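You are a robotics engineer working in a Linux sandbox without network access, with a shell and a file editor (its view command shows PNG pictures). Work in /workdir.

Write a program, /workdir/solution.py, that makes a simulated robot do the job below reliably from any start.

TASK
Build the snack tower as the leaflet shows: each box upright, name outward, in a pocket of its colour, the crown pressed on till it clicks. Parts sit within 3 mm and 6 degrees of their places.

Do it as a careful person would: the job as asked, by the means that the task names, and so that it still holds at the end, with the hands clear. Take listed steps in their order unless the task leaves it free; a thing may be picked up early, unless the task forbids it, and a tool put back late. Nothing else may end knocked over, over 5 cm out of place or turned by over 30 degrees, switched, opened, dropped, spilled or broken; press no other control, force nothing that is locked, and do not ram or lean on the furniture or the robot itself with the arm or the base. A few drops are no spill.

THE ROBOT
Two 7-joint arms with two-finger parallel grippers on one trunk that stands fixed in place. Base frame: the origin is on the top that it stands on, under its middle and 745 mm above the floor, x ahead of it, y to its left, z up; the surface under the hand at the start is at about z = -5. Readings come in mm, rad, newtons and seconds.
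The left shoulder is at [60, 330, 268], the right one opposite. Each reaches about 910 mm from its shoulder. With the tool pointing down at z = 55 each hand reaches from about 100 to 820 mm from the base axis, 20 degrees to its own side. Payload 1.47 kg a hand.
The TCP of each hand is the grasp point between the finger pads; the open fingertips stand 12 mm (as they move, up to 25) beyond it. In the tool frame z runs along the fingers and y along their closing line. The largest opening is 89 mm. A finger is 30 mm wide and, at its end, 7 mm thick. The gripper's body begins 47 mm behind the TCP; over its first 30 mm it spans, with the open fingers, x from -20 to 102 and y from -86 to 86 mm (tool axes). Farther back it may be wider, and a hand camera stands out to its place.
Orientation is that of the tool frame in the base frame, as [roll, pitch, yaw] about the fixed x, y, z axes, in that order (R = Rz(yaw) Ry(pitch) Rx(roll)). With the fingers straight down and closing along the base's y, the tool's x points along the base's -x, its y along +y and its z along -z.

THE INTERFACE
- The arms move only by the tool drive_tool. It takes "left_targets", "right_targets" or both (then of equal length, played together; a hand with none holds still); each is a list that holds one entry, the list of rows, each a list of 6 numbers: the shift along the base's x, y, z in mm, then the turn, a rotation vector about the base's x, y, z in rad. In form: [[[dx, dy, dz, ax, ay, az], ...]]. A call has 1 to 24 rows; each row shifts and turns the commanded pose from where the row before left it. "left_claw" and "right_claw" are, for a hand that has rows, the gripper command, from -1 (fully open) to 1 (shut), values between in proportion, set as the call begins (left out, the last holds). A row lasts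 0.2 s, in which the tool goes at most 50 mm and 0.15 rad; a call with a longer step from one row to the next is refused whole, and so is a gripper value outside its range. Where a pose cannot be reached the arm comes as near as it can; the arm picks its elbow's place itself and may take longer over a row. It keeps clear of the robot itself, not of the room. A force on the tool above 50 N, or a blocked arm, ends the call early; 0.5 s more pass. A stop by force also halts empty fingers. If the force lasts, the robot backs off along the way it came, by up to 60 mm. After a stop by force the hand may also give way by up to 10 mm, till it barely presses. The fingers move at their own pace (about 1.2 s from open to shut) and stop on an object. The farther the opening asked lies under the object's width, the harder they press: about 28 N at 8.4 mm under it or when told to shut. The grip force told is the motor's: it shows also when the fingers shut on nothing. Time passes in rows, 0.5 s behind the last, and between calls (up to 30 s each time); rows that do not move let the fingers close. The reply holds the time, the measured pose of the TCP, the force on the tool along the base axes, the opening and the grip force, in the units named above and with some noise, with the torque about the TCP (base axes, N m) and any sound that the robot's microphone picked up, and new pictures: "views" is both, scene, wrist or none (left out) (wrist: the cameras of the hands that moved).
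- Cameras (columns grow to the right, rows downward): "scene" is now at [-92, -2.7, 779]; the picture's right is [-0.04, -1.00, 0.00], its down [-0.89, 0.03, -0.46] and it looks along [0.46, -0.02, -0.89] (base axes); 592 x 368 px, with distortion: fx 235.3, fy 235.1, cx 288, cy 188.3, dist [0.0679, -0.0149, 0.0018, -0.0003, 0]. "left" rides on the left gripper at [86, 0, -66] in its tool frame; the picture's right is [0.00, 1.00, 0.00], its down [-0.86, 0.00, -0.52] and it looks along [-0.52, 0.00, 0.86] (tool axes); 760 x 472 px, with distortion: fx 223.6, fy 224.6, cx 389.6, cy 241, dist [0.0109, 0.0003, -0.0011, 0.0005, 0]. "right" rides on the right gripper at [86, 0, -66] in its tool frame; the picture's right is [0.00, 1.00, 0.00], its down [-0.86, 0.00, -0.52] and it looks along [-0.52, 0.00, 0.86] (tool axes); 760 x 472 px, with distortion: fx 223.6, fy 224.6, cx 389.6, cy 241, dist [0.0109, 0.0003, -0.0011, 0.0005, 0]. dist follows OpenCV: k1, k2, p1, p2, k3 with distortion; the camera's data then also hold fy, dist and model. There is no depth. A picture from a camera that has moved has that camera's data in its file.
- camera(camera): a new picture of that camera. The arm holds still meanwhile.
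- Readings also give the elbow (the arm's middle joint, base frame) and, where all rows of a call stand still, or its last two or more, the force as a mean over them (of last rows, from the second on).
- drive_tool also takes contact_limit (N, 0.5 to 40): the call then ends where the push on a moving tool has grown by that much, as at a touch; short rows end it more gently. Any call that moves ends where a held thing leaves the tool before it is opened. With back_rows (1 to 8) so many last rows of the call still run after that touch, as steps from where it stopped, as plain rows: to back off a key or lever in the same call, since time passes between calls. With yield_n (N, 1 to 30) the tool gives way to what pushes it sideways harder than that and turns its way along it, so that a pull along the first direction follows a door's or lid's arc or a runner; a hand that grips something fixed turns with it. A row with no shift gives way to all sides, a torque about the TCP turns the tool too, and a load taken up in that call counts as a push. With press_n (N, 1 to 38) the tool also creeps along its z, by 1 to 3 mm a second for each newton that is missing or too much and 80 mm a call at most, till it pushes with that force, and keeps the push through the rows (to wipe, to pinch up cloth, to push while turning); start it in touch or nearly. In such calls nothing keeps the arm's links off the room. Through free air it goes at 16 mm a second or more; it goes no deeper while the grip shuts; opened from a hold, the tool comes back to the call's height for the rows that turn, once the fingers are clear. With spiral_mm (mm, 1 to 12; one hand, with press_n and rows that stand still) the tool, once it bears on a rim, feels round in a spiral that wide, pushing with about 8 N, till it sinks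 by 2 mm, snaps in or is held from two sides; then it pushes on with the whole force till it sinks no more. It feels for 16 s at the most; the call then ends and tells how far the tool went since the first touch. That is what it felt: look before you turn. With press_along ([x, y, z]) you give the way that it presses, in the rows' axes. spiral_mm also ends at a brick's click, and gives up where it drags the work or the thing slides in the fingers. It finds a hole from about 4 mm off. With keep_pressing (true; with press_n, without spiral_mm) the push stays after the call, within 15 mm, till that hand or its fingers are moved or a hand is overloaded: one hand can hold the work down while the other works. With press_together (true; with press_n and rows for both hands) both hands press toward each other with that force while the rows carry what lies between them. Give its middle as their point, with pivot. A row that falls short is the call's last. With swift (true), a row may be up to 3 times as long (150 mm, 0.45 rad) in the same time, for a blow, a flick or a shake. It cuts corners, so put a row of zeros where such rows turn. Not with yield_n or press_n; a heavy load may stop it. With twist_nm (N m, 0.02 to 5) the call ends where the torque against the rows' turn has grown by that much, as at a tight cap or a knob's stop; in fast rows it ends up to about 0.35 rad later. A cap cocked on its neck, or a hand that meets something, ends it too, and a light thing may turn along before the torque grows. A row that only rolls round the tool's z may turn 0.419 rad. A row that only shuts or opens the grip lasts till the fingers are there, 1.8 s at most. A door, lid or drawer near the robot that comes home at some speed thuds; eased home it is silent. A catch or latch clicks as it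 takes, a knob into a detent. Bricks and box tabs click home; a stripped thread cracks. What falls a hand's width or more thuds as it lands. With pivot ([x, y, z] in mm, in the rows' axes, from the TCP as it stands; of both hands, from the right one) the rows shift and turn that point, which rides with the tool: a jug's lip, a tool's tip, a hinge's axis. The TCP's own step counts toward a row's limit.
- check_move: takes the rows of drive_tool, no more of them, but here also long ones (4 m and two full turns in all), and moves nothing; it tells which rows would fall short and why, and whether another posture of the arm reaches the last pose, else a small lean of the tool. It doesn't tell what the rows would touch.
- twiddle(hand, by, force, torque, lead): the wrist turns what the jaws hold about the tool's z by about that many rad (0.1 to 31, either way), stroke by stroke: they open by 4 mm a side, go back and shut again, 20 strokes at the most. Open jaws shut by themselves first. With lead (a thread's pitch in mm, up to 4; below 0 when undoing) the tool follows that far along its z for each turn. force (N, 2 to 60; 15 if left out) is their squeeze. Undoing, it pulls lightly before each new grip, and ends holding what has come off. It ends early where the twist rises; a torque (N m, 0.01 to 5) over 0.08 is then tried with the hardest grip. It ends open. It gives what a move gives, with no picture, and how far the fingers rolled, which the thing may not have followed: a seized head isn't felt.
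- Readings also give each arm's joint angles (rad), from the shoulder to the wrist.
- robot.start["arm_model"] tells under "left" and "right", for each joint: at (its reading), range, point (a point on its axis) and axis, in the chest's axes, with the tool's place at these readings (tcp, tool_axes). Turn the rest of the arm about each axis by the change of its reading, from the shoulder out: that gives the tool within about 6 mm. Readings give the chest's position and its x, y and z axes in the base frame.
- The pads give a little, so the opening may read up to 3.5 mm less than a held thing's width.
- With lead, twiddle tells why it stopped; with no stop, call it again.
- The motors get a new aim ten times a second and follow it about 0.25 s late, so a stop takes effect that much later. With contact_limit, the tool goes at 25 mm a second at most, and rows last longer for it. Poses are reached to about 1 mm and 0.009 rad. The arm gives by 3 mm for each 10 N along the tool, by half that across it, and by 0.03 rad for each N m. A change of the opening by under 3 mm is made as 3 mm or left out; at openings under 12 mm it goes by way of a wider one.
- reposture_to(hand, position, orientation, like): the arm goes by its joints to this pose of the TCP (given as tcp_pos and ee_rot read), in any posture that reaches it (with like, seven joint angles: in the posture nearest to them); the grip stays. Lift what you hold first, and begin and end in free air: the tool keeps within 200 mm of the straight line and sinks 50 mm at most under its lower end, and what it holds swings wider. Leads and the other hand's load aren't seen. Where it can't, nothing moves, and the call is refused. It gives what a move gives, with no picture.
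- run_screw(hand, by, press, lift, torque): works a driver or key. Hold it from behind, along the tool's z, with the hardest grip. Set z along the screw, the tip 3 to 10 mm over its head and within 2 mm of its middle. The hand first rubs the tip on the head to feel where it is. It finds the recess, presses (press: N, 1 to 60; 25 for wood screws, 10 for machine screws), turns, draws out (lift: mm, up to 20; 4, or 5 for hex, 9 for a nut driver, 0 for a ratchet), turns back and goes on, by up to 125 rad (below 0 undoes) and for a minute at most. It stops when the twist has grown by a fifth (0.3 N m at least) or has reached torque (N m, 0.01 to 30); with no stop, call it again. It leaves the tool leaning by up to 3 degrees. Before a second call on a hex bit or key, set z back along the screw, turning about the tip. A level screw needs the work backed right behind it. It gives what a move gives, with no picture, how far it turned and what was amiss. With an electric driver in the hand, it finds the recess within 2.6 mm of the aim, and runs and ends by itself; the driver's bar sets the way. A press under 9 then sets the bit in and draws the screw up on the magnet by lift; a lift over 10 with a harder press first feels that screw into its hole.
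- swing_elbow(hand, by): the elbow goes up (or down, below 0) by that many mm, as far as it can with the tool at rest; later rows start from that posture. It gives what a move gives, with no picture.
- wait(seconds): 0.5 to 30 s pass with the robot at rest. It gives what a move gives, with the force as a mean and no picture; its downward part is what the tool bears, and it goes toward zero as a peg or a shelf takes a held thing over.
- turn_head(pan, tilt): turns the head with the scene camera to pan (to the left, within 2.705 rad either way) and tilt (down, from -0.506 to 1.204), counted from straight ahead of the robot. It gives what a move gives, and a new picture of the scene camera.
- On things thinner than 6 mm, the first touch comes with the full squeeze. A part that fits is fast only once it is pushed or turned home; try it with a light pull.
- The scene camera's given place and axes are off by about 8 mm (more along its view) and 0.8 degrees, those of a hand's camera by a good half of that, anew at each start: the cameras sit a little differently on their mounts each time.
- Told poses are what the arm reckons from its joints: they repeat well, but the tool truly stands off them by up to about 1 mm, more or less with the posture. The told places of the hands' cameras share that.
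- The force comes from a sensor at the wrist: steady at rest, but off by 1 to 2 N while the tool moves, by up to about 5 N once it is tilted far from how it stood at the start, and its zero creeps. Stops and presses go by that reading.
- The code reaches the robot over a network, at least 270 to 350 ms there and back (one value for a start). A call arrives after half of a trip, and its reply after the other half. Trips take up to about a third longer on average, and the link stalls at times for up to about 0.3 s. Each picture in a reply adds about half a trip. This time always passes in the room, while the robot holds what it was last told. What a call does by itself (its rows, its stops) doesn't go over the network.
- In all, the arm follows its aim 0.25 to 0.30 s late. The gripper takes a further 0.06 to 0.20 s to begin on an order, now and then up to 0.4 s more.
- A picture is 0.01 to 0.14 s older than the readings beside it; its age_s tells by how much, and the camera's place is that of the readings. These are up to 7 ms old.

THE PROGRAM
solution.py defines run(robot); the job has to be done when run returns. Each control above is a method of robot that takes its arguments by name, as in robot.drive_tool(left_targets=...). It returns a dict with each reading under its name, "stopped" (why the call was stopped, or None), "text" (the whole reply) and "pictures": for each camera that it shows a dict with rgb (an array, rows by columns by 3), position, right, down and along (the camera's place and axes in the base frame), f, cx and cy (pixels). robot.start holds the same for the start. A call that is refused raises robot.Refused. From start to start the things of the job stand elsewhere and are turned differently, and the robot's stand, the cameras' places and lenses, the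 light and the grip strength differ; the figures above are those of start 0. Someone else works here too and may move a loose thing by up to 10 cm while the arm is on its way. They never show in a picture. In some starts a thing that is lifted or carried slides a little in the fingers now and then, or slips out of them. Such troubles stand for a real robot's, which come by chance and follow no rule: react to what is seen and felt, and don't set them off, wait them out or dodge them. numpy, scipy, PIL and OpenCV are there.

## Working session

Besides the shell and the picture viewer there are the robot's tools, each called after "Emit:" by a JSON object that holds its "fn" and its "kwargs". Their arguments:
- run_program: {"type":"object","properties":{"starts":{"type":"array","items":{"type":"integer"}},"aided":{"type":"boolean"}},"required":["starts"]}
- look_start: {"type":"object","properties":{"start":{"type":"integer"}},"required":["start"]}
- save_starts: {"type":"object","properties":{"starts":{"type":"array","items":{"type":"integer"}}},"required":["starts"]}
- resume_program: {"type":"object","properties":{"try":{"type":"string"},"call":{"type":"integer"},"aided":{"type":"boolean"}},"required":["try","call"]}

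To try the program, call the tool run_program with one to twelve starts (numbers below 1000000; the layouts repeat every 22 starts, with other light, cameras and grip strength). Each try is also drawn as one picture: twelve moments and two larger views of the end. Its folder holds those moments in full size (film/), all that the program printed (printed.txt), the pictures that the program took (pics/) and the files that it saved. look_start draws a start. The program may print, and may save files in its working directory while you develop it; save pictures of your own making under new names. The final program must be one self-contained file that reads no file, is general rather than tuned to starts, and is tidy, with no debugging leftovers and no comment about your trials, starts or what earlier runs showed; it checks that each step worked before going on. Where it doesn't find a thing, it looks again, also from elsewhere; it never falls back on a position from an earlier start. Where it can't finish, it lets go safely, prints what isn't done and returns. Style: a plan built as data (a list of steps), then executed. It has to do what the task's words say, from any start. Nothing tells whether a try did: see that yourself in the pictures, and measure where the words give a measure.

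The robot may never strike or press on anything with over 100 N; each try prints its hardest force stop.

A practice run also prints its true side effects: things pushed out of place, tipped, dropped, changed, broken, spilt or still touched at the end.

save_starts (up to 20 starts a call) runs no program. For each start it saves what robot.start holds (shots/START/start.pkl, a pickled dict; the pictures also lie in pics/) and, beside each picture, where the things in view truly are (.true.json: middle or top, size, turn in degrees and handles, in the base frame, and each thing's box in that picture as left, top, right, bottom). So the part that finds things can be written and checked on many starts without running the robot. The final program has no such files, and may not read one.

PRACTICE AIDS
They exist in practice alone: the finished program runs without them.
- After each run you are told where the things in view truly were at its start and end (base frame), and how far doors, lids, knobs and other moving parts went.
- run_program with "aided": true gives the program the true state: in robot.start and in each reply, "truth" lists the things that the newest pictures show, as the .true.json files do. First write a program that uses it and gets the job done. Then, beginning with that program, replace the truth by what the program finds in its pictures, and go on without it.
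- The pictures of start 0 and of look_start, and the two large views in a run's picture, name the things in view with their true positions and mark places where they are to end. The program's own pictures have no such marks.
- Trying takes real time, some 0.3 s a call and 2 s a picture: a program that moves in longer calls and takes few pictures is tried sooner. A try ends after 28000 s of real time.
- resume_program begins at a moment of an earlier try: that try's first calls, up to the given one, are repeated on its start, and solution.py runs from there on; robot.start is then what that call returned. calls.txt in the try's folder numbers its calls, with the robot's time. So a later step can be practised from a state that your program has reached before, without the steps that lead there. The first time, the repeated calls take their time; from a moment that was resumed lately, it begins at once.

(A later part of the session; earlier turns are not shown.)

View /tmp/a.png

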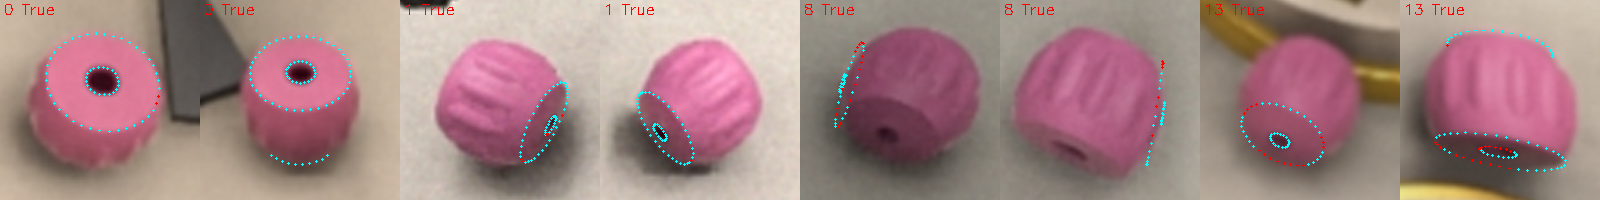

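```bash
cd /workdir && wc -l src/*.py && cat build.sh
```

```text
    19 src/00_head.py
    30 src/05_plan.py
    83 src/10_math.py
   281 src/20_shapes.py
   116 src/25_kinematics.py
   225 src/30_views.py
    56 src/35_calib.py
   105 src/37_colour.py
   117 src/40_kinds.py
    48 src/48_stereo.py
   373 src/50_scene.py
   299 src/60_planner.py
   159 src/70_arms.py
   391 src/80_builder.py
  2302 total
#!/bin/bash
cd /workdir; cat src/*.py > dev/sol.py
if [ "$1" = final ]; then cp dev/sol.py solution.py; elif [ -n "$1" ]; then cat dev/sol.py "$@" > solution.py; fi
```

```bash
cd /workdir && cat src/50_scene.py
```

```text
# ---------------------------------------------------------------- what stands where

ACROSS = np.arange(-1300, 1301, 20)


class Thing:
    """A part: where it is (None: not known), and the part and seat that it has been fitted to."""

    def __init__(self, kind):
        self.kind, self.name, self.shape = kind, kind.name, kind.shape
        self.pose = self.last_place = self.parent = self.seat = None
        self.faced = False


class Finding(namedtuple("Finding", "pose quality support weight count")):
    """A fitted pose: how well the colours of so many pixels and so many edge points bear it out."""

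    @property
    def merit(self):
        return 0.6 * min(self.quality, 1.3) + self.support

    @property
    def is_credible(self):
        return self.support > 1 or self.support > 0.45 and (self.merit > 0.8 or self.weight < 80)


class Scene:
    """What the program knows of the table.

    fence: how far ahead the arms may swing at each y of ACROSS.  A bare wall shows in no stereo
    pair and may stand at a slant, so they go farther out only where a part lies.
    """

    def __init__(self):
        self.table, self.tower_in_doubt = 0.0, False
        self.things = [Thing(kind) for kind in KINDS.values() for _ in range(kind.count)]
        self.clutter = cKDTree(lattice(np.arange(150, 900, 30), np.arange(-900, 900, 30), [200]))
        self.table_spots, self.fence = np.zeros((0, 3)), 680 - abs(ACROSS) / 4

    def named(self, name):
        return [thing for thing in self.things if thing.name == name]

    def the(self, name):
        return self.named(name)[0]

    def known(self, but=()):
        return [thing for thing in self.things if thing.pose is not None and thing not in but]

    def bodies(self, but=()):
        return [(thing.shape, thing.pose, 1.0) for thing in self.known(but)]

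    def points(self, but=()):
        return np.concatenate([np.zeros((0, 3))] + [carried(thing.pose, thing.shape.points)
                                                    for thing in self.known(but)])

    def move(self, thing, pose):
        """Notes a new pose; what has been fitted to the thing goes along."""
        for other in self.known():
            if other.parent is thing:
                self.move(other, pose @ inverse(thing.pose) @ other.pose)
        thing.pose, thing.last_place = pose, pose[:3, 3]

    def forget(self, thing):
        """Notes that a thing is not where it was; the tower is later sought as a whole."""
        if thing.name == "base" or any(other.parent is thing for other in self.things):
            self.tower_in_doubt = True
        else:
            thing.pose = thing.parent = thing.seat = None

    def family(self, thing):
        """The thing and all that has been fitted to it."""
        return [thing] + [part for other in self.things if other.parent is thing
                          for part in self.family(other)]

    def unit_of(self, thing):
        """The thing and the parts that sit directly on it, which are sighted together."""
        return [thing] + [other for other in self.things if other.parent is thing]

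    def is_on_tower(self, thing):
        points = carried(inverse(self.the("base").pose) @ thing.pose, thing.shape.points)
        return length(points[:, :2]).min() < 90

    def outline(self, thing):
        parts = self.unit_of(thing)
        return Assembly(parts) if parts[1:] else thing.shape

    def unexplained(self, views, but=()):
        """The views with their labels, less the pixels that the known things account for."""
        pictures = [(view, view.labels.copy()) for view in views]
        for view, labels in pictures:
            for thing in self.known(but):
                view.blank(labels, thing.shape, thing.pose)
        return pictures

    def shown_match(self, thing, pictures, pose):
        """How well the colours match on those patches of the thing that nothing hides."""
        shape, bodies = self.outline(thing), self.bodies(self.unit_of(thing))
        alone = shape is thing.shape
        if not (alone and thing.name in ("base", "tier")):
            bodies.append((shape, pose, -1.0))
        match = colour_match(pictures, thinned(shape.patches, 500 if alone else 3000), pose,
                             bodies=bodies)
        return match._replace(quality=match.quality / (thing.kind.usual_quality if alone else 0.8))

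    def judge(self, thing, pictures, pose, freedom):
        """Fits the thing near a pose; a merit above 1 means that it is there."""
        views = [view for view, _ in pictures]
        fit = fit_edges(views, self.outline(thing), pose, freedom, self.bodies(self.unit_of(thing)))
        match = self.shown_match(thing, pictures, fit.pose)
        support = fit.support / thing.kind.usual_support if fit.count > 14 else 0.7 * (match.quality > 0.4)
        return Finding(fit.pose, match.quality, support, match.weight, fit.count)

    def track(self, thing, views, freedom=None, facing=False):
        """Fits the thing anew near its known pose; False if the views show that it is not there."""
        pictures = [(view, view.labels) for view in views]
        freedom = thing.kind.play if freedom is None else freedom
        finding = self.judge(thing, pictures, thing.pose, freedom)
        if finding.count < 20 and (finding.weight < 60 or thing.seat and finding.quality > -0.2):
            return True
        if finding.merit < 1.1 and finding.support < 0.9:
            pose = fit_colours(self.unexplained(views, self.family(thing)), self.outline(thing),
                               thing.pose, 3 * freedom)
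            other = self.judge(thing, pictures, pose, freedom)
            if other.merit > finding.merit + 0.15 and other.support > finding.support and other.count > 14:
                finding = other
        if finding.is_credible:
            self.move(thing, self.face(thing, pictures, finding.pose) if facing else finding.pose)
        return finding.is_credible

    def track_in_hand(self, thing, view, held):
        """The thing's pose in the tool's frame, or None.

        The grip narrows a box, so only its edges from finger to finger are used, and only a clear
        shift counts.
        """
        self.move(thing, view.tool @ held)
        if not thing.kind.swivel:
            thing.shape = thing.shape.edges_along(held[1, :3])
        found = self.track(thing, [view], play_in_hand(view.tool, thing.pose, thing.kind.swivel))
        thing.shape, seen = thing.kind.shape, inverse(view.tool) @ thing.pose
        if not found:
            return None
        return held if is_near(held, seen, *thing.kind.blur) else seen

    def review(self, view, but):
        """Forgets the loose things under the camera that are gone; tells whether there are any."""
        gone = []
        for thing in self.known(but):
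            if thing.parent is None and unit(view.eye[:3, 3] - thing.pose[:3, 3])[2] > 0.72:
                match = self.shown_match(thing, [(view, view.labels)], thing.pose)
                in_view = (view.read(view.labels, carried(thing.pose, thing.shape.points)) != UNSEEN).mean()
                if (in_view > 0.5 and match.weight > 250 and match.quality < 0.3
                        and not self.track(thing, [view])):
                    gone.append(thing)
        for thing in gone:
            self.forget(thing)
        return bool(gone)

    def settle(self, thing, seat):
        """Notes whether the thing, as last seen, is in the seat."""
        seated = is_near(thing.pose, self.seat_pose(seat), 5, 180 if thing.kind.handles else 10)
        thing.parent, thing.seat = (self.the(seat.step.on), seat) if seated else (None, None)

    def find_tower(self, views):
        """Finds the base, with all that is on it, near where it was."""
        base = self.the("base")
        if self.track(base, views, loose(2, 2, 1)):
            return True
        skin, whole, was = Shape(), Assembly(self.family(base)), base.pose
        points = carried(was, whole.patches[:, :3] + unit(whole.patches[:, 3:6]))
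        bodies = self.bodies([base])
        skin.patches = whole.patches[np.any([view.shows(points, bodies) for view in views], 0)]
        pictures = self.unexplained(views, self.family(base))
        for guess in colour_guesses(pictures, skin, np.eye(4), self.spots(was[:3, 3]), 3):
            poses = guess @ spin(np.radians(QUARTERS))
            gains = colour_match(pictures, skin.patches, poses).gain
            self.move(base, poses[np.argmax(gains * (1 + 0.01 * poses[:, :, 0] @ was[:, 0]))])
            if self.track(base, views, loose(3, 4)):
                return True
        self.move(base, was)
        return False

    def check_seats(self, under, views):
        """Looks at a part and those fitted to it; returns the ones that are out of their seats."""
        parts = [thing for thing in self.family(self.the("base")) if thing.seat
                 and (under in (thing, thing.parent) or thing is under.parent and thing.name == "tier")]
        for thing in parts:
            seat, is_bare = thing.seat, not self.family(thing)[1:]
            if is_bare:
                self.move(thing, self.seat_pose(seat))
            if not self.track(thing, views, loose(1.7, 3, 1.5, 0.7), facing=True):
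                self.forget(thing)
            elif is_bare:
                self.settle(thing, seat)
        return [thing for thing in parts if thing.seat is None]

    def face(self, thing, pictures, pose):
        """Chooses among the poses that share one outline; notes whether the choice was clear."""
        poses = pose @ thing.kind.twins
        bodies = self.bodies([thing]) + [(thing.kind.plain_part, pose, 2.0)]
        gains, qualities, weights = colour_match(pictures, thing.kind.telling_patches, poses,
                                                 bodies=bodies)
        best = gains.argmax()
        lead = gains[best] - max(np.median(gains), 0)
        clear = len(gains) == 1 or lead > 65
        if len(gains) > 2:
            clear = lead > 20 and (qualities[best] > 0.55 or weights[0] > 0.6 * weights[best]
                                   or not thing.faced)
            near = np.arange(best - 30, best + 31)
            peak = (gains.take(near, mode="wrap") - 0.6 * gains[best]).clip(1e-9)
            best = round(np.average(near, weights=peak)) % len(gains)
        if thing.faced and not clear:
            return pose
        thing.faced = clear
        return poses[best]

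    def examine(self, thing, pictures, pose, freedom):
        """The best finding that a rough guess leads to."""
        first = self.judge(thing, pictures, pose, freedom)
        if first.merit < 0.6 or first.weight < 25:
            return first
        others = [self.judge(thing, pictures, first.pose @ spin(angle), freedom + loose(0, 2))
                  for angle in thing.kind.vague_turns]
        best, thing.faced = max([first] + others, key=lambda finding: finding.merit), False
        return self.judge(thing, pictures, self.face(thing, pictures, best.pose), freedom / 2)

    def seek(self, thing, pictures, spots, count, may_have_fallen):
        """Poses in which the thing is seen at one of the spots, the surest first.

        The more freedom a guess had to suit the pictures, the more merit it needs.
        """
        trials = [(colour_guesses(pictures, thing.shape, rest, spots, count),
                   *((loose(2, 3), 1.1) if rest[2, 2] == 1 else (loose(2, 3, 1.5, 2), 1.25)))
                  for rest in thing.kind.rests[:None if may_have_fallen else 1]]
        if may_have_fallen:
            trials.append((tumbled_guesses(pictures, thing.shape, spots, count), loose(2, 4, 2, 4), 1.35))
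        scored = []
        for guesses, freedom, needed in trials:
            for guess in guesses:
                finding = self.examine(thing, pictures, guess, freedom)
                sureness = min(1, finding.weight / 60, finding.count / 50 if needed > 1.2 else 1)
                scored.append((finding.merit * sureness - needed, finding.pose))
        return [pose for score, pose in sorted(scored, key=lambda pair: -pair[0]) if score > 0]

    def detect(self, name, views, spots, may_have_fallen=False):
        """Looks for the unknown things of a kind at the spots."""
        missing, taken = [thing for thing in self.named(name) if thing.pose is None], None
        while missing and taken != []:
            pictures, taken = self.unexplained(views), []
            for pose in self.seek(missing[0], pictures, spots, len(missing) + 3, may_have_fallen):
                middle = carried(pose, KINDS[name].shape.points).mean(0)
                if missing and all(length(middle - other) > 25 + 25 * may_have_fallen for other in taken):
                    thing = missing.pop()
                    thing.faced = False
                    self.move(thing, self.face(thing, pictures, pose))
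                    taken.append(middle)
                    self.fence_in(thing)

    def fence_in(self, thing):
        x, y, _ = max(carried(thing.pose, thing.shape.points).tolist())
        self.fence = np.maximum(self.fence, x + 75 - abs(ACROSS - y) / 4)

    def free_seats(self, step):
        taken = [thing.seat for thing in self.things]
        return [Seat(step, turned) for turned in step.turns if Seat(step, turned) not in taken]

    def find_in_seats(self, thing, views):
        pictures = [(view, view.labels) for view in views]
        tower = [part.name for part in self.family(self.the("base"))]
        for step in PLAN:
            for seat in self.free_seats(step) if step.part == thing.name and step.on in tower else ():
                finding = self.judge(thing, pictures, self.seat_pose(seat), loose(1.5, 3, 1.5))
                if finding.merit > 1.1 and finding.weight > 60 and finding.quality > 0.3:
                    self.move(thing, self.face(thing, pictures, finding.pose))
                    return self.settle(thing, seat)

    def search(self, thing, views, spots):
        """Looks for a lost thing in its seats, then standing or fallen at any of the spots."""
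        for view in views:
            self.review(view, [])
        self.find_in_seats(thing, views)
        if thing.pose is None and thing.name == "topper":
            holder = self.the("holder")
            if holder.pose is not None and not self.track(holder, views):
                self.forget(holder)
            self.detect("holder", views, spots)
            self.find_topper(views)
        self.detect(thing.name, views, spots, thing.name != "holder")

    def calibrate(self, views):
        """Learns the cameras' mounts and the table's height from the base and the tier."""
        things = [thing for thing in self.known() if thing.name in ("base", "tier")]
        lenses = list(dict.fromkeys(view.lens for view in views))
        for doubt in (6, 3, 1):
            sightings = [sighting_of(view, index, thing.shape, thing.pose, loose(doubt, doubt, doubt),
                                     self.bodies([thing]), 0.5)
                         for view in views for index, thing in enumerate(things)]
            for lens in lenses if doubt < 6 else ():
                view = finger_view([view for view in views if view.lens is lens])
                sightings.append(sighting_of(view, None, fingertip_shape(), view.tool,
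                                             loose(1, 0, 2 * doubt), [], 0.1))
            poses = adjust(list(filter(None, sightings)), lenses, [thing.pose for thing in things])
            for thing, pose in zip(things, poses):
                self.move(thing, pose)
                self.table = pose[2, 3]

    def refine(self, views):
        """Calibrates with all the views and fits the parts on the table anew."""
        self.calibrate(views)
        self.forget(self.the("topper"))
        for thing in self.known():
            self.move(thing, frame((self.table - thing.pose[2, 3]) * Z) @ thing.pose)
            self.track(thing, views, facing=True)
        self.find_topper(views)

    def read_survey(self, views):
        """Finds the parts and the clutter in pairs of views; False if even the base is missing."""
        for lens in {view.lens for view in views}:
            lens.balance([view for view in views if view.lens is lens])
        base, pictures = self.the("base"), self.unexplained(views[::2])
        pose = max(colour_guesses(pictures, base.shape, np.eye(4), self.spots(), 4),
                   key=lambda pose: colour_match(pictures, base.shape.patches, pose).gain)
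        self.move(base, pose)
        self.calibrate(views)
        base.pose = None
        for name in KINDS:
            if name != "topper":
                self.detect(name, views[::2], self.spots())
            if base.pose is None:
                return False
            if name == "tier":
                self.calibrate(views)
        self.refine(views)
        points = survey_points(views, self.table)
        robot = np.concatenate([view.balls for view in views[::2]])
        for centre in np.unique(robot, axis=0):
            points = points[length(points - centre[:3]) > centre[3] + 25]
        ours = cKDTree(np.r_[self.points(), TRUNK.data])
        self.clutter = cKDTree(solid_clutter(points[ours.query(points)[0] > 25], self.table))
        self.map_table()
        return True

    def map_table(self):
        """Notes the spots that are surely on the table: those between the parts and the arms."""
        hull = Delaunay(np.r_[self.points()[::20], list(SHOULDERS.values())][:, :2])
        spots = self.spots()
        self.table_spots = spots[hull.find_simplex(spots[:, :2]) >= 0]

    def seat_pose(self, seat):
        step, degrees = seat
        front = self.the(step.facing).pose[:3, 0]
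        heading = np.arctan2(front[1], front[0]) + degrees * DEG
        return (frame(self.the(step.on).pose[:3, 3], turn(2, heading))
                @ frame((0, -step.radius, step.height)))

    def spots(self, near=None):
        spots = lattice(np.arange(-100, 850, 12), np.arange(-850, 750, 12), [self.table])
        return spots if near is None else spots[length((spots - near)[:, :2]) < 220]

    def find_topper(self, views):
        """Looks for the topper in its holder."""
        topper, holder = self.the("topper"), self.the("holder")
        if holder.pose is not None:
            pictures = self.unexplained(views, [topper])
            poses = holder.pose @ frame(12 * Z, turn(2, np.arange(0, 360, 10) * DEG))
            gains = colour_match(pictures, topper.shape.patches, poses).gain
            finding = max((self.judge(topper, pictures, pose, loose(0.5, 5, 0, 2))
                           for pose in poses[np.argsort(-gains)[:4]]), key=lambda each: each.merit)
            if finding.merit > 1:
                topper.faced = False
                self.move(topper, self.face(topper, pictures, finding.pose))
```

```bash
cd /workdir && cat src/00_head.py src/05_plan.py src/10_math.py src/37_colour.py src/40_kinds.py
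```

```text
"""Builds the snack tower of the leaflet with the two arms and their hand cameras.

The job is the list PLAN.  For each step the part is found in the pictures, a grip is chosen
that works both where it stands and where it belongs, and the result is checked by sight.
Lengths are in mm, angles in rad and poses are 4x4 matrices.  A part's own frame has its
origin under its middle, z up and its front (name, bow, sign) towards -y.
"""
from collections import namedtuple
from contextlib import contextmanager, suppress
from copy import copy
from functools import cached_property, lru_cache
from itertools import chain, product

import cv2
import numpy as np
from scipy.sparse.csgraph import dijkstra
from scipy.spatial import Delaunay, cKDTree
from scipy.spatial.transform import Rotation



# ---------------------------------------------------------------- the job

# A seat lies at a radius and height from the part named by "on", at each of the turns (degrees)
# from the front of the part named by "facing"; the part "sighted_by" shows where that is.
Step = namedtuple("Step", "action part on facing sighted_by radius height turns",
                  defaults=(None,) * 6)
Seat = namedtuple("Seat", "step turned")
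QUARTERS = (0, 90, 180, 270)
PLAN = [
    Step("survey", "table"),
    Step("stand", "base"),
    Step("fit", "drum", "base", "base", "base", 0, 14, QUARTERS),
    Step("fit", "yellow box", "base", "base", "base", 68, 14, QUARTERS),
    Step("fit", "green box", "base", "base", "base", 68, 14, (45, 135, 225, 315)),
    Step("inspect", "base"),
    Step("fit", "large hoop", "base", "base", "base", 0, 30, (0,)),
    Step("centre", "large hoop"),
    Step("fit", "tier", "drum", "base", "base", 0, 79, QUARTERS),
    Step("fit", "purple box", "tier", "tier", "tier", 37, 5.7, QUARTERS),
    Step("inspect", "tier"),
    Step("fit", "small hoop", "tier", "base", "tier", 0, 19.5, (0,)),
    Step("centre", "small hoop"),
    Step("fit", "crown", "tier", "base", "tier", 0, 72, QUARTERS),
    Step("press", "crown"),
    Step("fit", "topper", "crown", "base", "crown", 0, 14, (0,)),
    Step("centre", "topper"),
    Step("inspect", "crown"),
]

# ---------------------------------------------------------------- geometry

X, Y, Z = np.eye(3)
DEG = np.pi / 180
CHANCE = np.random.default_rng(0)
inverse = np.linalg.inv


def length(vectors):
    return np.linalg.norm(vectors, axis=-1)


def unit(vectors):
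    return vectors / np.maximum(length(vectors), 1e-9)[..., None]


def turn(axis, angle):
    """Rotation matrices about axis 0, 1 or 2."""
    angle = np.asarray(angle, float)
    i, j = (axis + 1) % 3, (axis + 2) % 3
    matrix = np.zeros(angle.shape + (3, 3))
    matrix[..., axis, axis] = 1
    matrix[..., i, i] = matrix[..., j, j] = np.cos(angle)
    matrix[..., j, i] = np.sin(angle)
    matrix[..., i, j] = -matrix[..., j, i]
    return matrix


def frame(shift=(0, 0, 0), rotation=np.eye(3)):
    shift = np.asarray(shift, float)
    pose = np.zeros(np.broadcast_shapes(shift.shape[:-1], rotation.shape[:-2]) + (4, 4))
    pose[..., :3, :3], pose[..., :3, 3], pose[..., 3, 3] = rotation, shift, 1
    return pose


def spin(angle):
    return frame(rotation=turn(2, angle))


def rotated(pose, vectors):
    return vectors @ np.swapaxes(pose[..., :3, :3], -1, -2)


def carried(pose, points):
    return rotated(pose, np.atleast_2d(points)) + pose[..., None, :3, 3]


def nudged(pose, twist):
    """The pose shifted by twist[:3] and turned by twist[3:] about its origin, in outer axes."""
    twist = np.array(twist, float)
    rotation = Rotation.from_rotvec(twist[..., 3:]).as_matrix()
    return frame(pose[:3, 3] + twist[..., :3], rotation @ pose[:3, :3])


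def twist_between(start, end):
    rotation = Rotation.from_matrix(end[:3, :3] @ start[:3, :3].T)
    return np.r_[end[:3, 3] - start[:3, 3], rotation.as_rotvec()]


def apart(first, second):
    """Distance and angle between two poses."""
    twist = twist_between(first, second)
    return length(twist[:3]), length(twist[3:])


def is_near(first, second, distance, degrees):
    return np.all(np.less(apart(first, second), (distance, degrees * DEG)))


def spread(span, pitch):
    """Evenly spaced fractions of a span, about one pitch apart."""
    count = max(1, round(span / pitch))
    return (np.arange(count) + 0.5) / count


def lattice(*axes):
    return np.stack(np.meshgrid(*axes, indexing="ij"), -1).reshape(-1, len(axes))



def gridded(points, pitch):
    return np.unique(np.round(points / pitch), axis=0) * pitch

def agreement_table():
    """How well each colour seen (column) bears out each colour expected (row)."""
    table = np.full((ANY + 1, ANY + 1), -0.4)
    white = [PALE, GLARE]
    table[:, white] = -0.8
    np.fill_diagonal(table, 1)
    table[[PALE, LABEL]], table[[BARE, ANY]], table[:, UNSEEN] = -0.6, 0, 0
    for expected, seen, value in (
            (PALE, white, 0.1), (LABEL, white, 0.3), (GOLD, YELLOW, 1), (GOLD, [WOOD, GLARE], 0.1),
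            (GOLD, PALE, -0.3), (BARE, WOOD, -2), (LILAC, VIOLET, 0.5), (LILAC, GLARE, -0.4),
            (VIOLET, LILAC, 0.3), (PINK, [MAGENTA, GLARE], 0), (MAGENTA, PINK, 0.5),
            (WOOD, PINK, 0.1), (STRAW, [WOOD, YELLOW], 1), (STRAW, white, -0.2)):
        table[expected, seen] = value
    return table


AGREEMENT = agreement_table()
Match = namedtuple("Match", "gain quality weight")


def colour_match(pictures, patches, poses, agreement=AGREEMENT, bodies=None):
    """How well labelled views (view, labels) bear out the patches at each of the poses.

    If bodies are given, the patches that they hide are left out.
    """
    points, areas = carried(poses, patches[:, :3]), rotated(poses, patches[:, 3:6])
    colours = patches[:, 6].astype(int)
    gain, most = np.zeros((2,) + poses.shape[:-2])
    for view, labels in pictures:
        rays = view.eye[:3, 3] - points
        ranges = length(rays)
        pixels = (areas * rays).sum(-1).clip(0) / ranges * view.focal.prod() / ranges.clip(220) ** 2
        if bodies is not None:
            pixels[pixels > 0] *= view.shows((points + unit(areas))[pixels > 0], bodies)
        seen = view.read(labels, points)
        gain += (pixels * agreement[colours, seen]).sum(-1)
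        most += (pixels * agreement.max(1)[colours] * (seen != UNSEEN)).sum(-1)
    return Match(gain, gain / (most + 20), most)


def thinned(patches, count):
    """So many of the patches, standing for them all."""
    patches = CHANCE.permutation(patches[patches[:, 6] != ANY])
    patches[:, 3:6] *= max(1, len(patches) / count)
    return patches[:count]


def fit_colours(pictures, shape, pose, freedom, scales=(1, 0.5, 0.25, 0.1)):
    """The pose near the given one whose colours explain most of the pictures."""
    for scale in scales:
        steps = scale * CHANCE.normal(size=(120, len(freedom)))
        steps[0] = 0
        poses = nudged(pose, steps @ freedom)
        patches = thinned(shape.patches, round(120 / scale ** 0.6))
        pose = poses[colour_match(pictures, patches, poses).gain.argmax()]
    return pose


def colour_guesses(pictures, shape, rest, spots, count):
    """Likely poses of a shape that rests in a given way at one of the spots, turned anyhow."""
    patches = thinned(shape.patches[~np.isin(shape.patches[:, 6], (PALE, LABEL))], 400)
    turned = spin(CHANCE.uniform(0, 2 * np.pi, len(patches))) @ rest
    patches = np.c_[carried(turned, patches[:, None, :3])[:, 0],
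                    rotated(turned, patches[:, None, 3:6])[:, 0], patches[:, 6]]
    patches = patches[patches[:, 5] > -0.1]
    lenient = np.where(AGREEMENT < -1, AGREEMENT, AGREEMENT.clip(0))
    for share, kept in ((16, max(300, len(spots) // 12)), (120, None)):
        match = colour_match(pictures, patches[:share], frame(spots), lenient)
        spots = spots[np.argsort(-match.gain / (match.weight + 0.1 * match.weight.max() + 1e-9))[:kept]]
    guesses = []
    while len(spots) and len(guesses) < count:
        poses = frame(spots[0], turn(2, np.arange(0, 360, 7.5) * DEG)) @ rest
        for scales in ((1, 0.5), (0.5, 0.2)):
            pose = poses[colour_match(pictures, thinned(shape.patches, 400), poses).gain.argmax()]
            pose = fit_colours(pictures, shape, pose, loose(8, 12), scales)
            poses[:, :3, 3] = pose[:3, 3]
        guesses.append(pose)
        spots = spots[length(spots - spots[0]) > 32]
    return guesses


def tumbled_guesses(pictures, shape, spots, count):
    """Likely poses of a shape that has come to rest anyhow, on or over one of the spots."""
    patches = shape.patches[~np.isin(shape.patches[:, 6], (PALE, LABEL, BARE, ANY))]
    cells = (spots + np.arange(3, 180, 6)[:, None, None] * Z).reshape(-1, 3).repeat(3, 0)
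    cells += CHANCE.uniform(-1, 1, cells.shape) * (6, 6, 3)
    seen, middle, poses = [view.read(labels, cells) for view, labels in pictures], shape.points.mean(0), []
    for colour in set(patches[:, 6].astype(int)):
        votes = AGREEMENT[colour, seen].sum(0)
        likely = cells[votes > max(0.6 * votes.max(), 1.4)]
        if len(likely):
            poses.extend(frame(CHANCE.choice(likely, 6000), Rotation.random(6000, CHANCE).as_matrix())
                         @ frame(-CHANCE.choice(patches[patches[:, 6] == colour, :3], 6000)))
    if not poses:
        return []
    poses = np.array(poses)
    flips = frame(middle, np.array([turn(axis, np.pi) for axis in range(3)])) @ frame(-middle)
    for kept, scales in ((10 * count, (1, 0.7, 0.5)), (2 * count, (0.5, 0.3, 0.2, 0.1)), (count, ())):
        gains = colour_match(pictures, thinned(shape.patches, 3000 // kept), poses).gain
        poses = np.array([fit_colours(pictures, shape, pose, free_about(rotated(pose, middle), 6, 14), scales)
                          for pose in poses[np.argsort(-gains)[:kept]]])
        poses = np.concatenate([poses, *(poses @ flip for flip in flips)])
    return poses



# ---------------------------------------------------------------- the parts and how to hold them

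# slack: the further opening that a grip needs.  A rough grip turns or dents the part, so it
# serves to move it on the table but not to seat it.
Grip = namedtuple("Grip", "tool width cost slack is_rough", defaults=(0, False))


def grips_at(centre, headings, width, cost=0.0, depth=11, most=180):
    """Grips whose fingertips reach so deep past a point of a part, tilted up to so many degrees.

    At heading 0 the fingers close along the part's y.
    """
    tilts = [tilt for tilt in range(-165, 181, 15) if abs(tilt) <= most]
    return [Grip(frame(centre, turn(2, heading) @ turn(1, tilt) @ turn(2, flip) @ DOWN)
                 @ frame((depth - tip_reach(width)) * Z), width, cost)
            for heading, tilt, flip in lattice(headings, tilts, (0, 180)) * DEG]


def box_grips(height):
    grips = []
    for level, extra in ((height - 15, 0), (height / 2, 3), (20, 5)):
        for aside in (0, -1, 1, -1.7, 1.7):
            grips += grips_at((12 * aside, 0, level), [0], 18, extra + 3 * abs(aside))
            grips += grips_at((0, 5 * aside, level), [90], 42, extra + 1 + abs(aside))
    return grips + [grip._replace(slack=0.5 * abs(skew), is_rough=True)
                    for end, skew in product((-15, 15), (-45, -33, -20, 20, 33, 45))
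                    for grip in grips_at((end, 0, height - 15), [skew], 18, 4 + 0.3 * abs(skew))]


def bow_grips(radius, bow, is_rough=False):
    """By the bow of a hoop, best with the camera over the ring."""
    grips = (grips_at((0, -radius - 14, bow), [90], 2 * bow, 0, 0.27 * bow, 0)
             + grips_at((0, -radius - 14, 1.15 * bow), [90], 2 * bow, 3, 6, 45))
    return [grip._replace(cost=grip.cost + 6 * (grip.tool[1, 0] < 0), is_rough=is_rough)
            for grip in grips]


def band_grips(radius, depth, cost):
    return [grip for heading in range(45, 316, 30) for grip in grips_at(
        turn(2, heading * DEG) @ (0, 1.3 - radius, BAND - 3), [heading], 4, cost, depth - 3, 30)]


def stick_grips():
    """By a corner of the fingertips, which can pinch the stick of a topper that lies flat."""
    return [Grip(frame(33 * Z, turn(0, side * tilt * DEG) @ turn(2, heading * DEG) @ DOWN)
                 @ frame((corner, 0, 2.3 - tip_reach(4))), 4, 10)
            for side, tilt, heading, corner
            in product((-1, 1), (35, 42, 60, 90, 120), (-90, 90), (-12.2, 12.2))]


class Kind:
    """A kind of part.

    usual: how well its colours and its edges match in a good sighting.
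    squeeze: by how much the fingers are told to close past its width.
    handles: grips that can be had while it is in its seat.
    sinks: how far the hand lowers it from where it could first touch.
    slides: how far it then slides down by itself, where the fingers cannot follow.
    swivel: by how many degrees it may turn about the fingers; 0 if they square it up.
    blur: the shift in the hand (mm, degrees) that cannot be told from the dent of the grip.
    play: by how much its pose may be off when it is looked at again.
    rests: the ways (axis, degrees) in which it can stand or lie on the table.
    twins: the turns that leave its outline, but not its colours, as they are.
    plain_radius: within this radius, its colours are the same for all twins.
    vague_turns: turns about its axis that only its edges tell apart.
    """

    def __init__(self, name, shape, usual, grips=(), handles=(), squeeze=9, sinks=17, slides=0,
                 swivel=1.5, count=1, blur=(0, 0), play=loose(2, 4, 1.2), rests=((0, 0),),
                 twins=(np.eye(4),), plain_radius=0, vague_turns=()):
        self.name, self.shape, self.count, self.grips, self.blur = name, shape, count, grips, blur
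        (self.usual_quality, self.usual_support), self.handles, self.slides = usual, handles, slides
        self.squeeze, self.sinks, self.swivel, self.play = squeeze, sinks, swivel, play
        self.twins, self.vague_turns = np.array(twins), np.array(vague_turns) * DEG
        self.telling_patches = shape.patches[length(shape.patches[:, :2]) >= plain_radius]
        self.plain_part = Shape()
        self.plain_part.rounds = [solid for solid in shape.rounds if solid[0] < plain_radius]
        self.rests = []
        for axis, degrees in rests:
            rotation = turn(axis, degrees * DEG)
            points = shape.points @ rotation.T
            self.rests.append(frame(-np.r_[points[:, :2].mean(0), points[:, 2].min()], rotation))


def box_kind(name, colour, height, quality):
    return Kind(name, box_shape(colour, height), (quality, 0.75), box_grips(height), squeeze=5,
                swivel=0, count=4, rests=[(0, 0), (0, 90), (0, -90), (1, 90), (1, -90), (0, 180)],
                blur=(1.6, 1.5), twins=spin([0, np.pi]), vague_turns=(-30, -15, 15, 30))


def hoop_kind(name, radius, bow, grips, **traits):
    return Kind(name, hoop_shape(radius, bow), (0.75, 0.8), grips, bow_grips(radius, bow),
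                play=loose(2, 0, 1.2), twins=spin(np.arange(360) * DEG),
                plain_radius=radius + 1, **traits)


ALL_ROUND = range(0, 180, 15)
SIGN_GRIPS = grips_at((0, -0.6, 69), [0], 5, most=90)
KINDS = {kind.name: kind for kind in (
    Kind("base", base_shape(), (0.5, 0.85), grips_at((0, 0, 26), (0, 90), 14, 0, 6, 30),
         twins=spin([0, np.pi / 4])),
    Kind("tier", tier_shape(), (0.4, 0.82), grips_at((0, 0, 54), ALL_ROUND, 24),
         rests=[(0, 0), (0, 132)], vague_turns=range(15, 90, 15)),
    hoop_kind("large hoop", 84.2, 26, bow_grips(84.2, 26) + band_grips(84.2, 11, 8), sinks=60),
    hoop_kind("small hoop", 55.7, 20, bow_grips(55.7, 20, is_rough=True) + band_grips(55.7, 7, 0),
              squeeze=6, sinks=8, slides=40),
    Kind("drum", drum_shape(), (0.85, 0.78), grips_at((0, 0, 60), ALL_ROUND, 56),
         rests=[(0, 0), (0, 90)], vague_turns=range(15, 90, 15)),
    box_kind("yellow box", YELLOW, 75, 0.8), box_kind("green box", GREEN, 75, 0.7),
    box_kind("purple box", LILAC, 62, 0.7),
    Kind("crown", crown_shape(), (0.9, 0.8), grips_at((0, 0, 18), ALL_ROUND, 38), sinks=11,
         rests=[(0, 0), (0, 90), (0, 180)]),
    Kind("holder", holder_shape(), (0.8, 0.8)),
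    Kind("topper", topper_shape(), (0.8, 0.7), SIGN_GRIPS + stick_grips(), SIGN_GRIPS,
         play=loose(1, 4, 0.5, 1.5), rests=[(0, 90), (0, -90)], twins=spin([0, np.pi])))}
```

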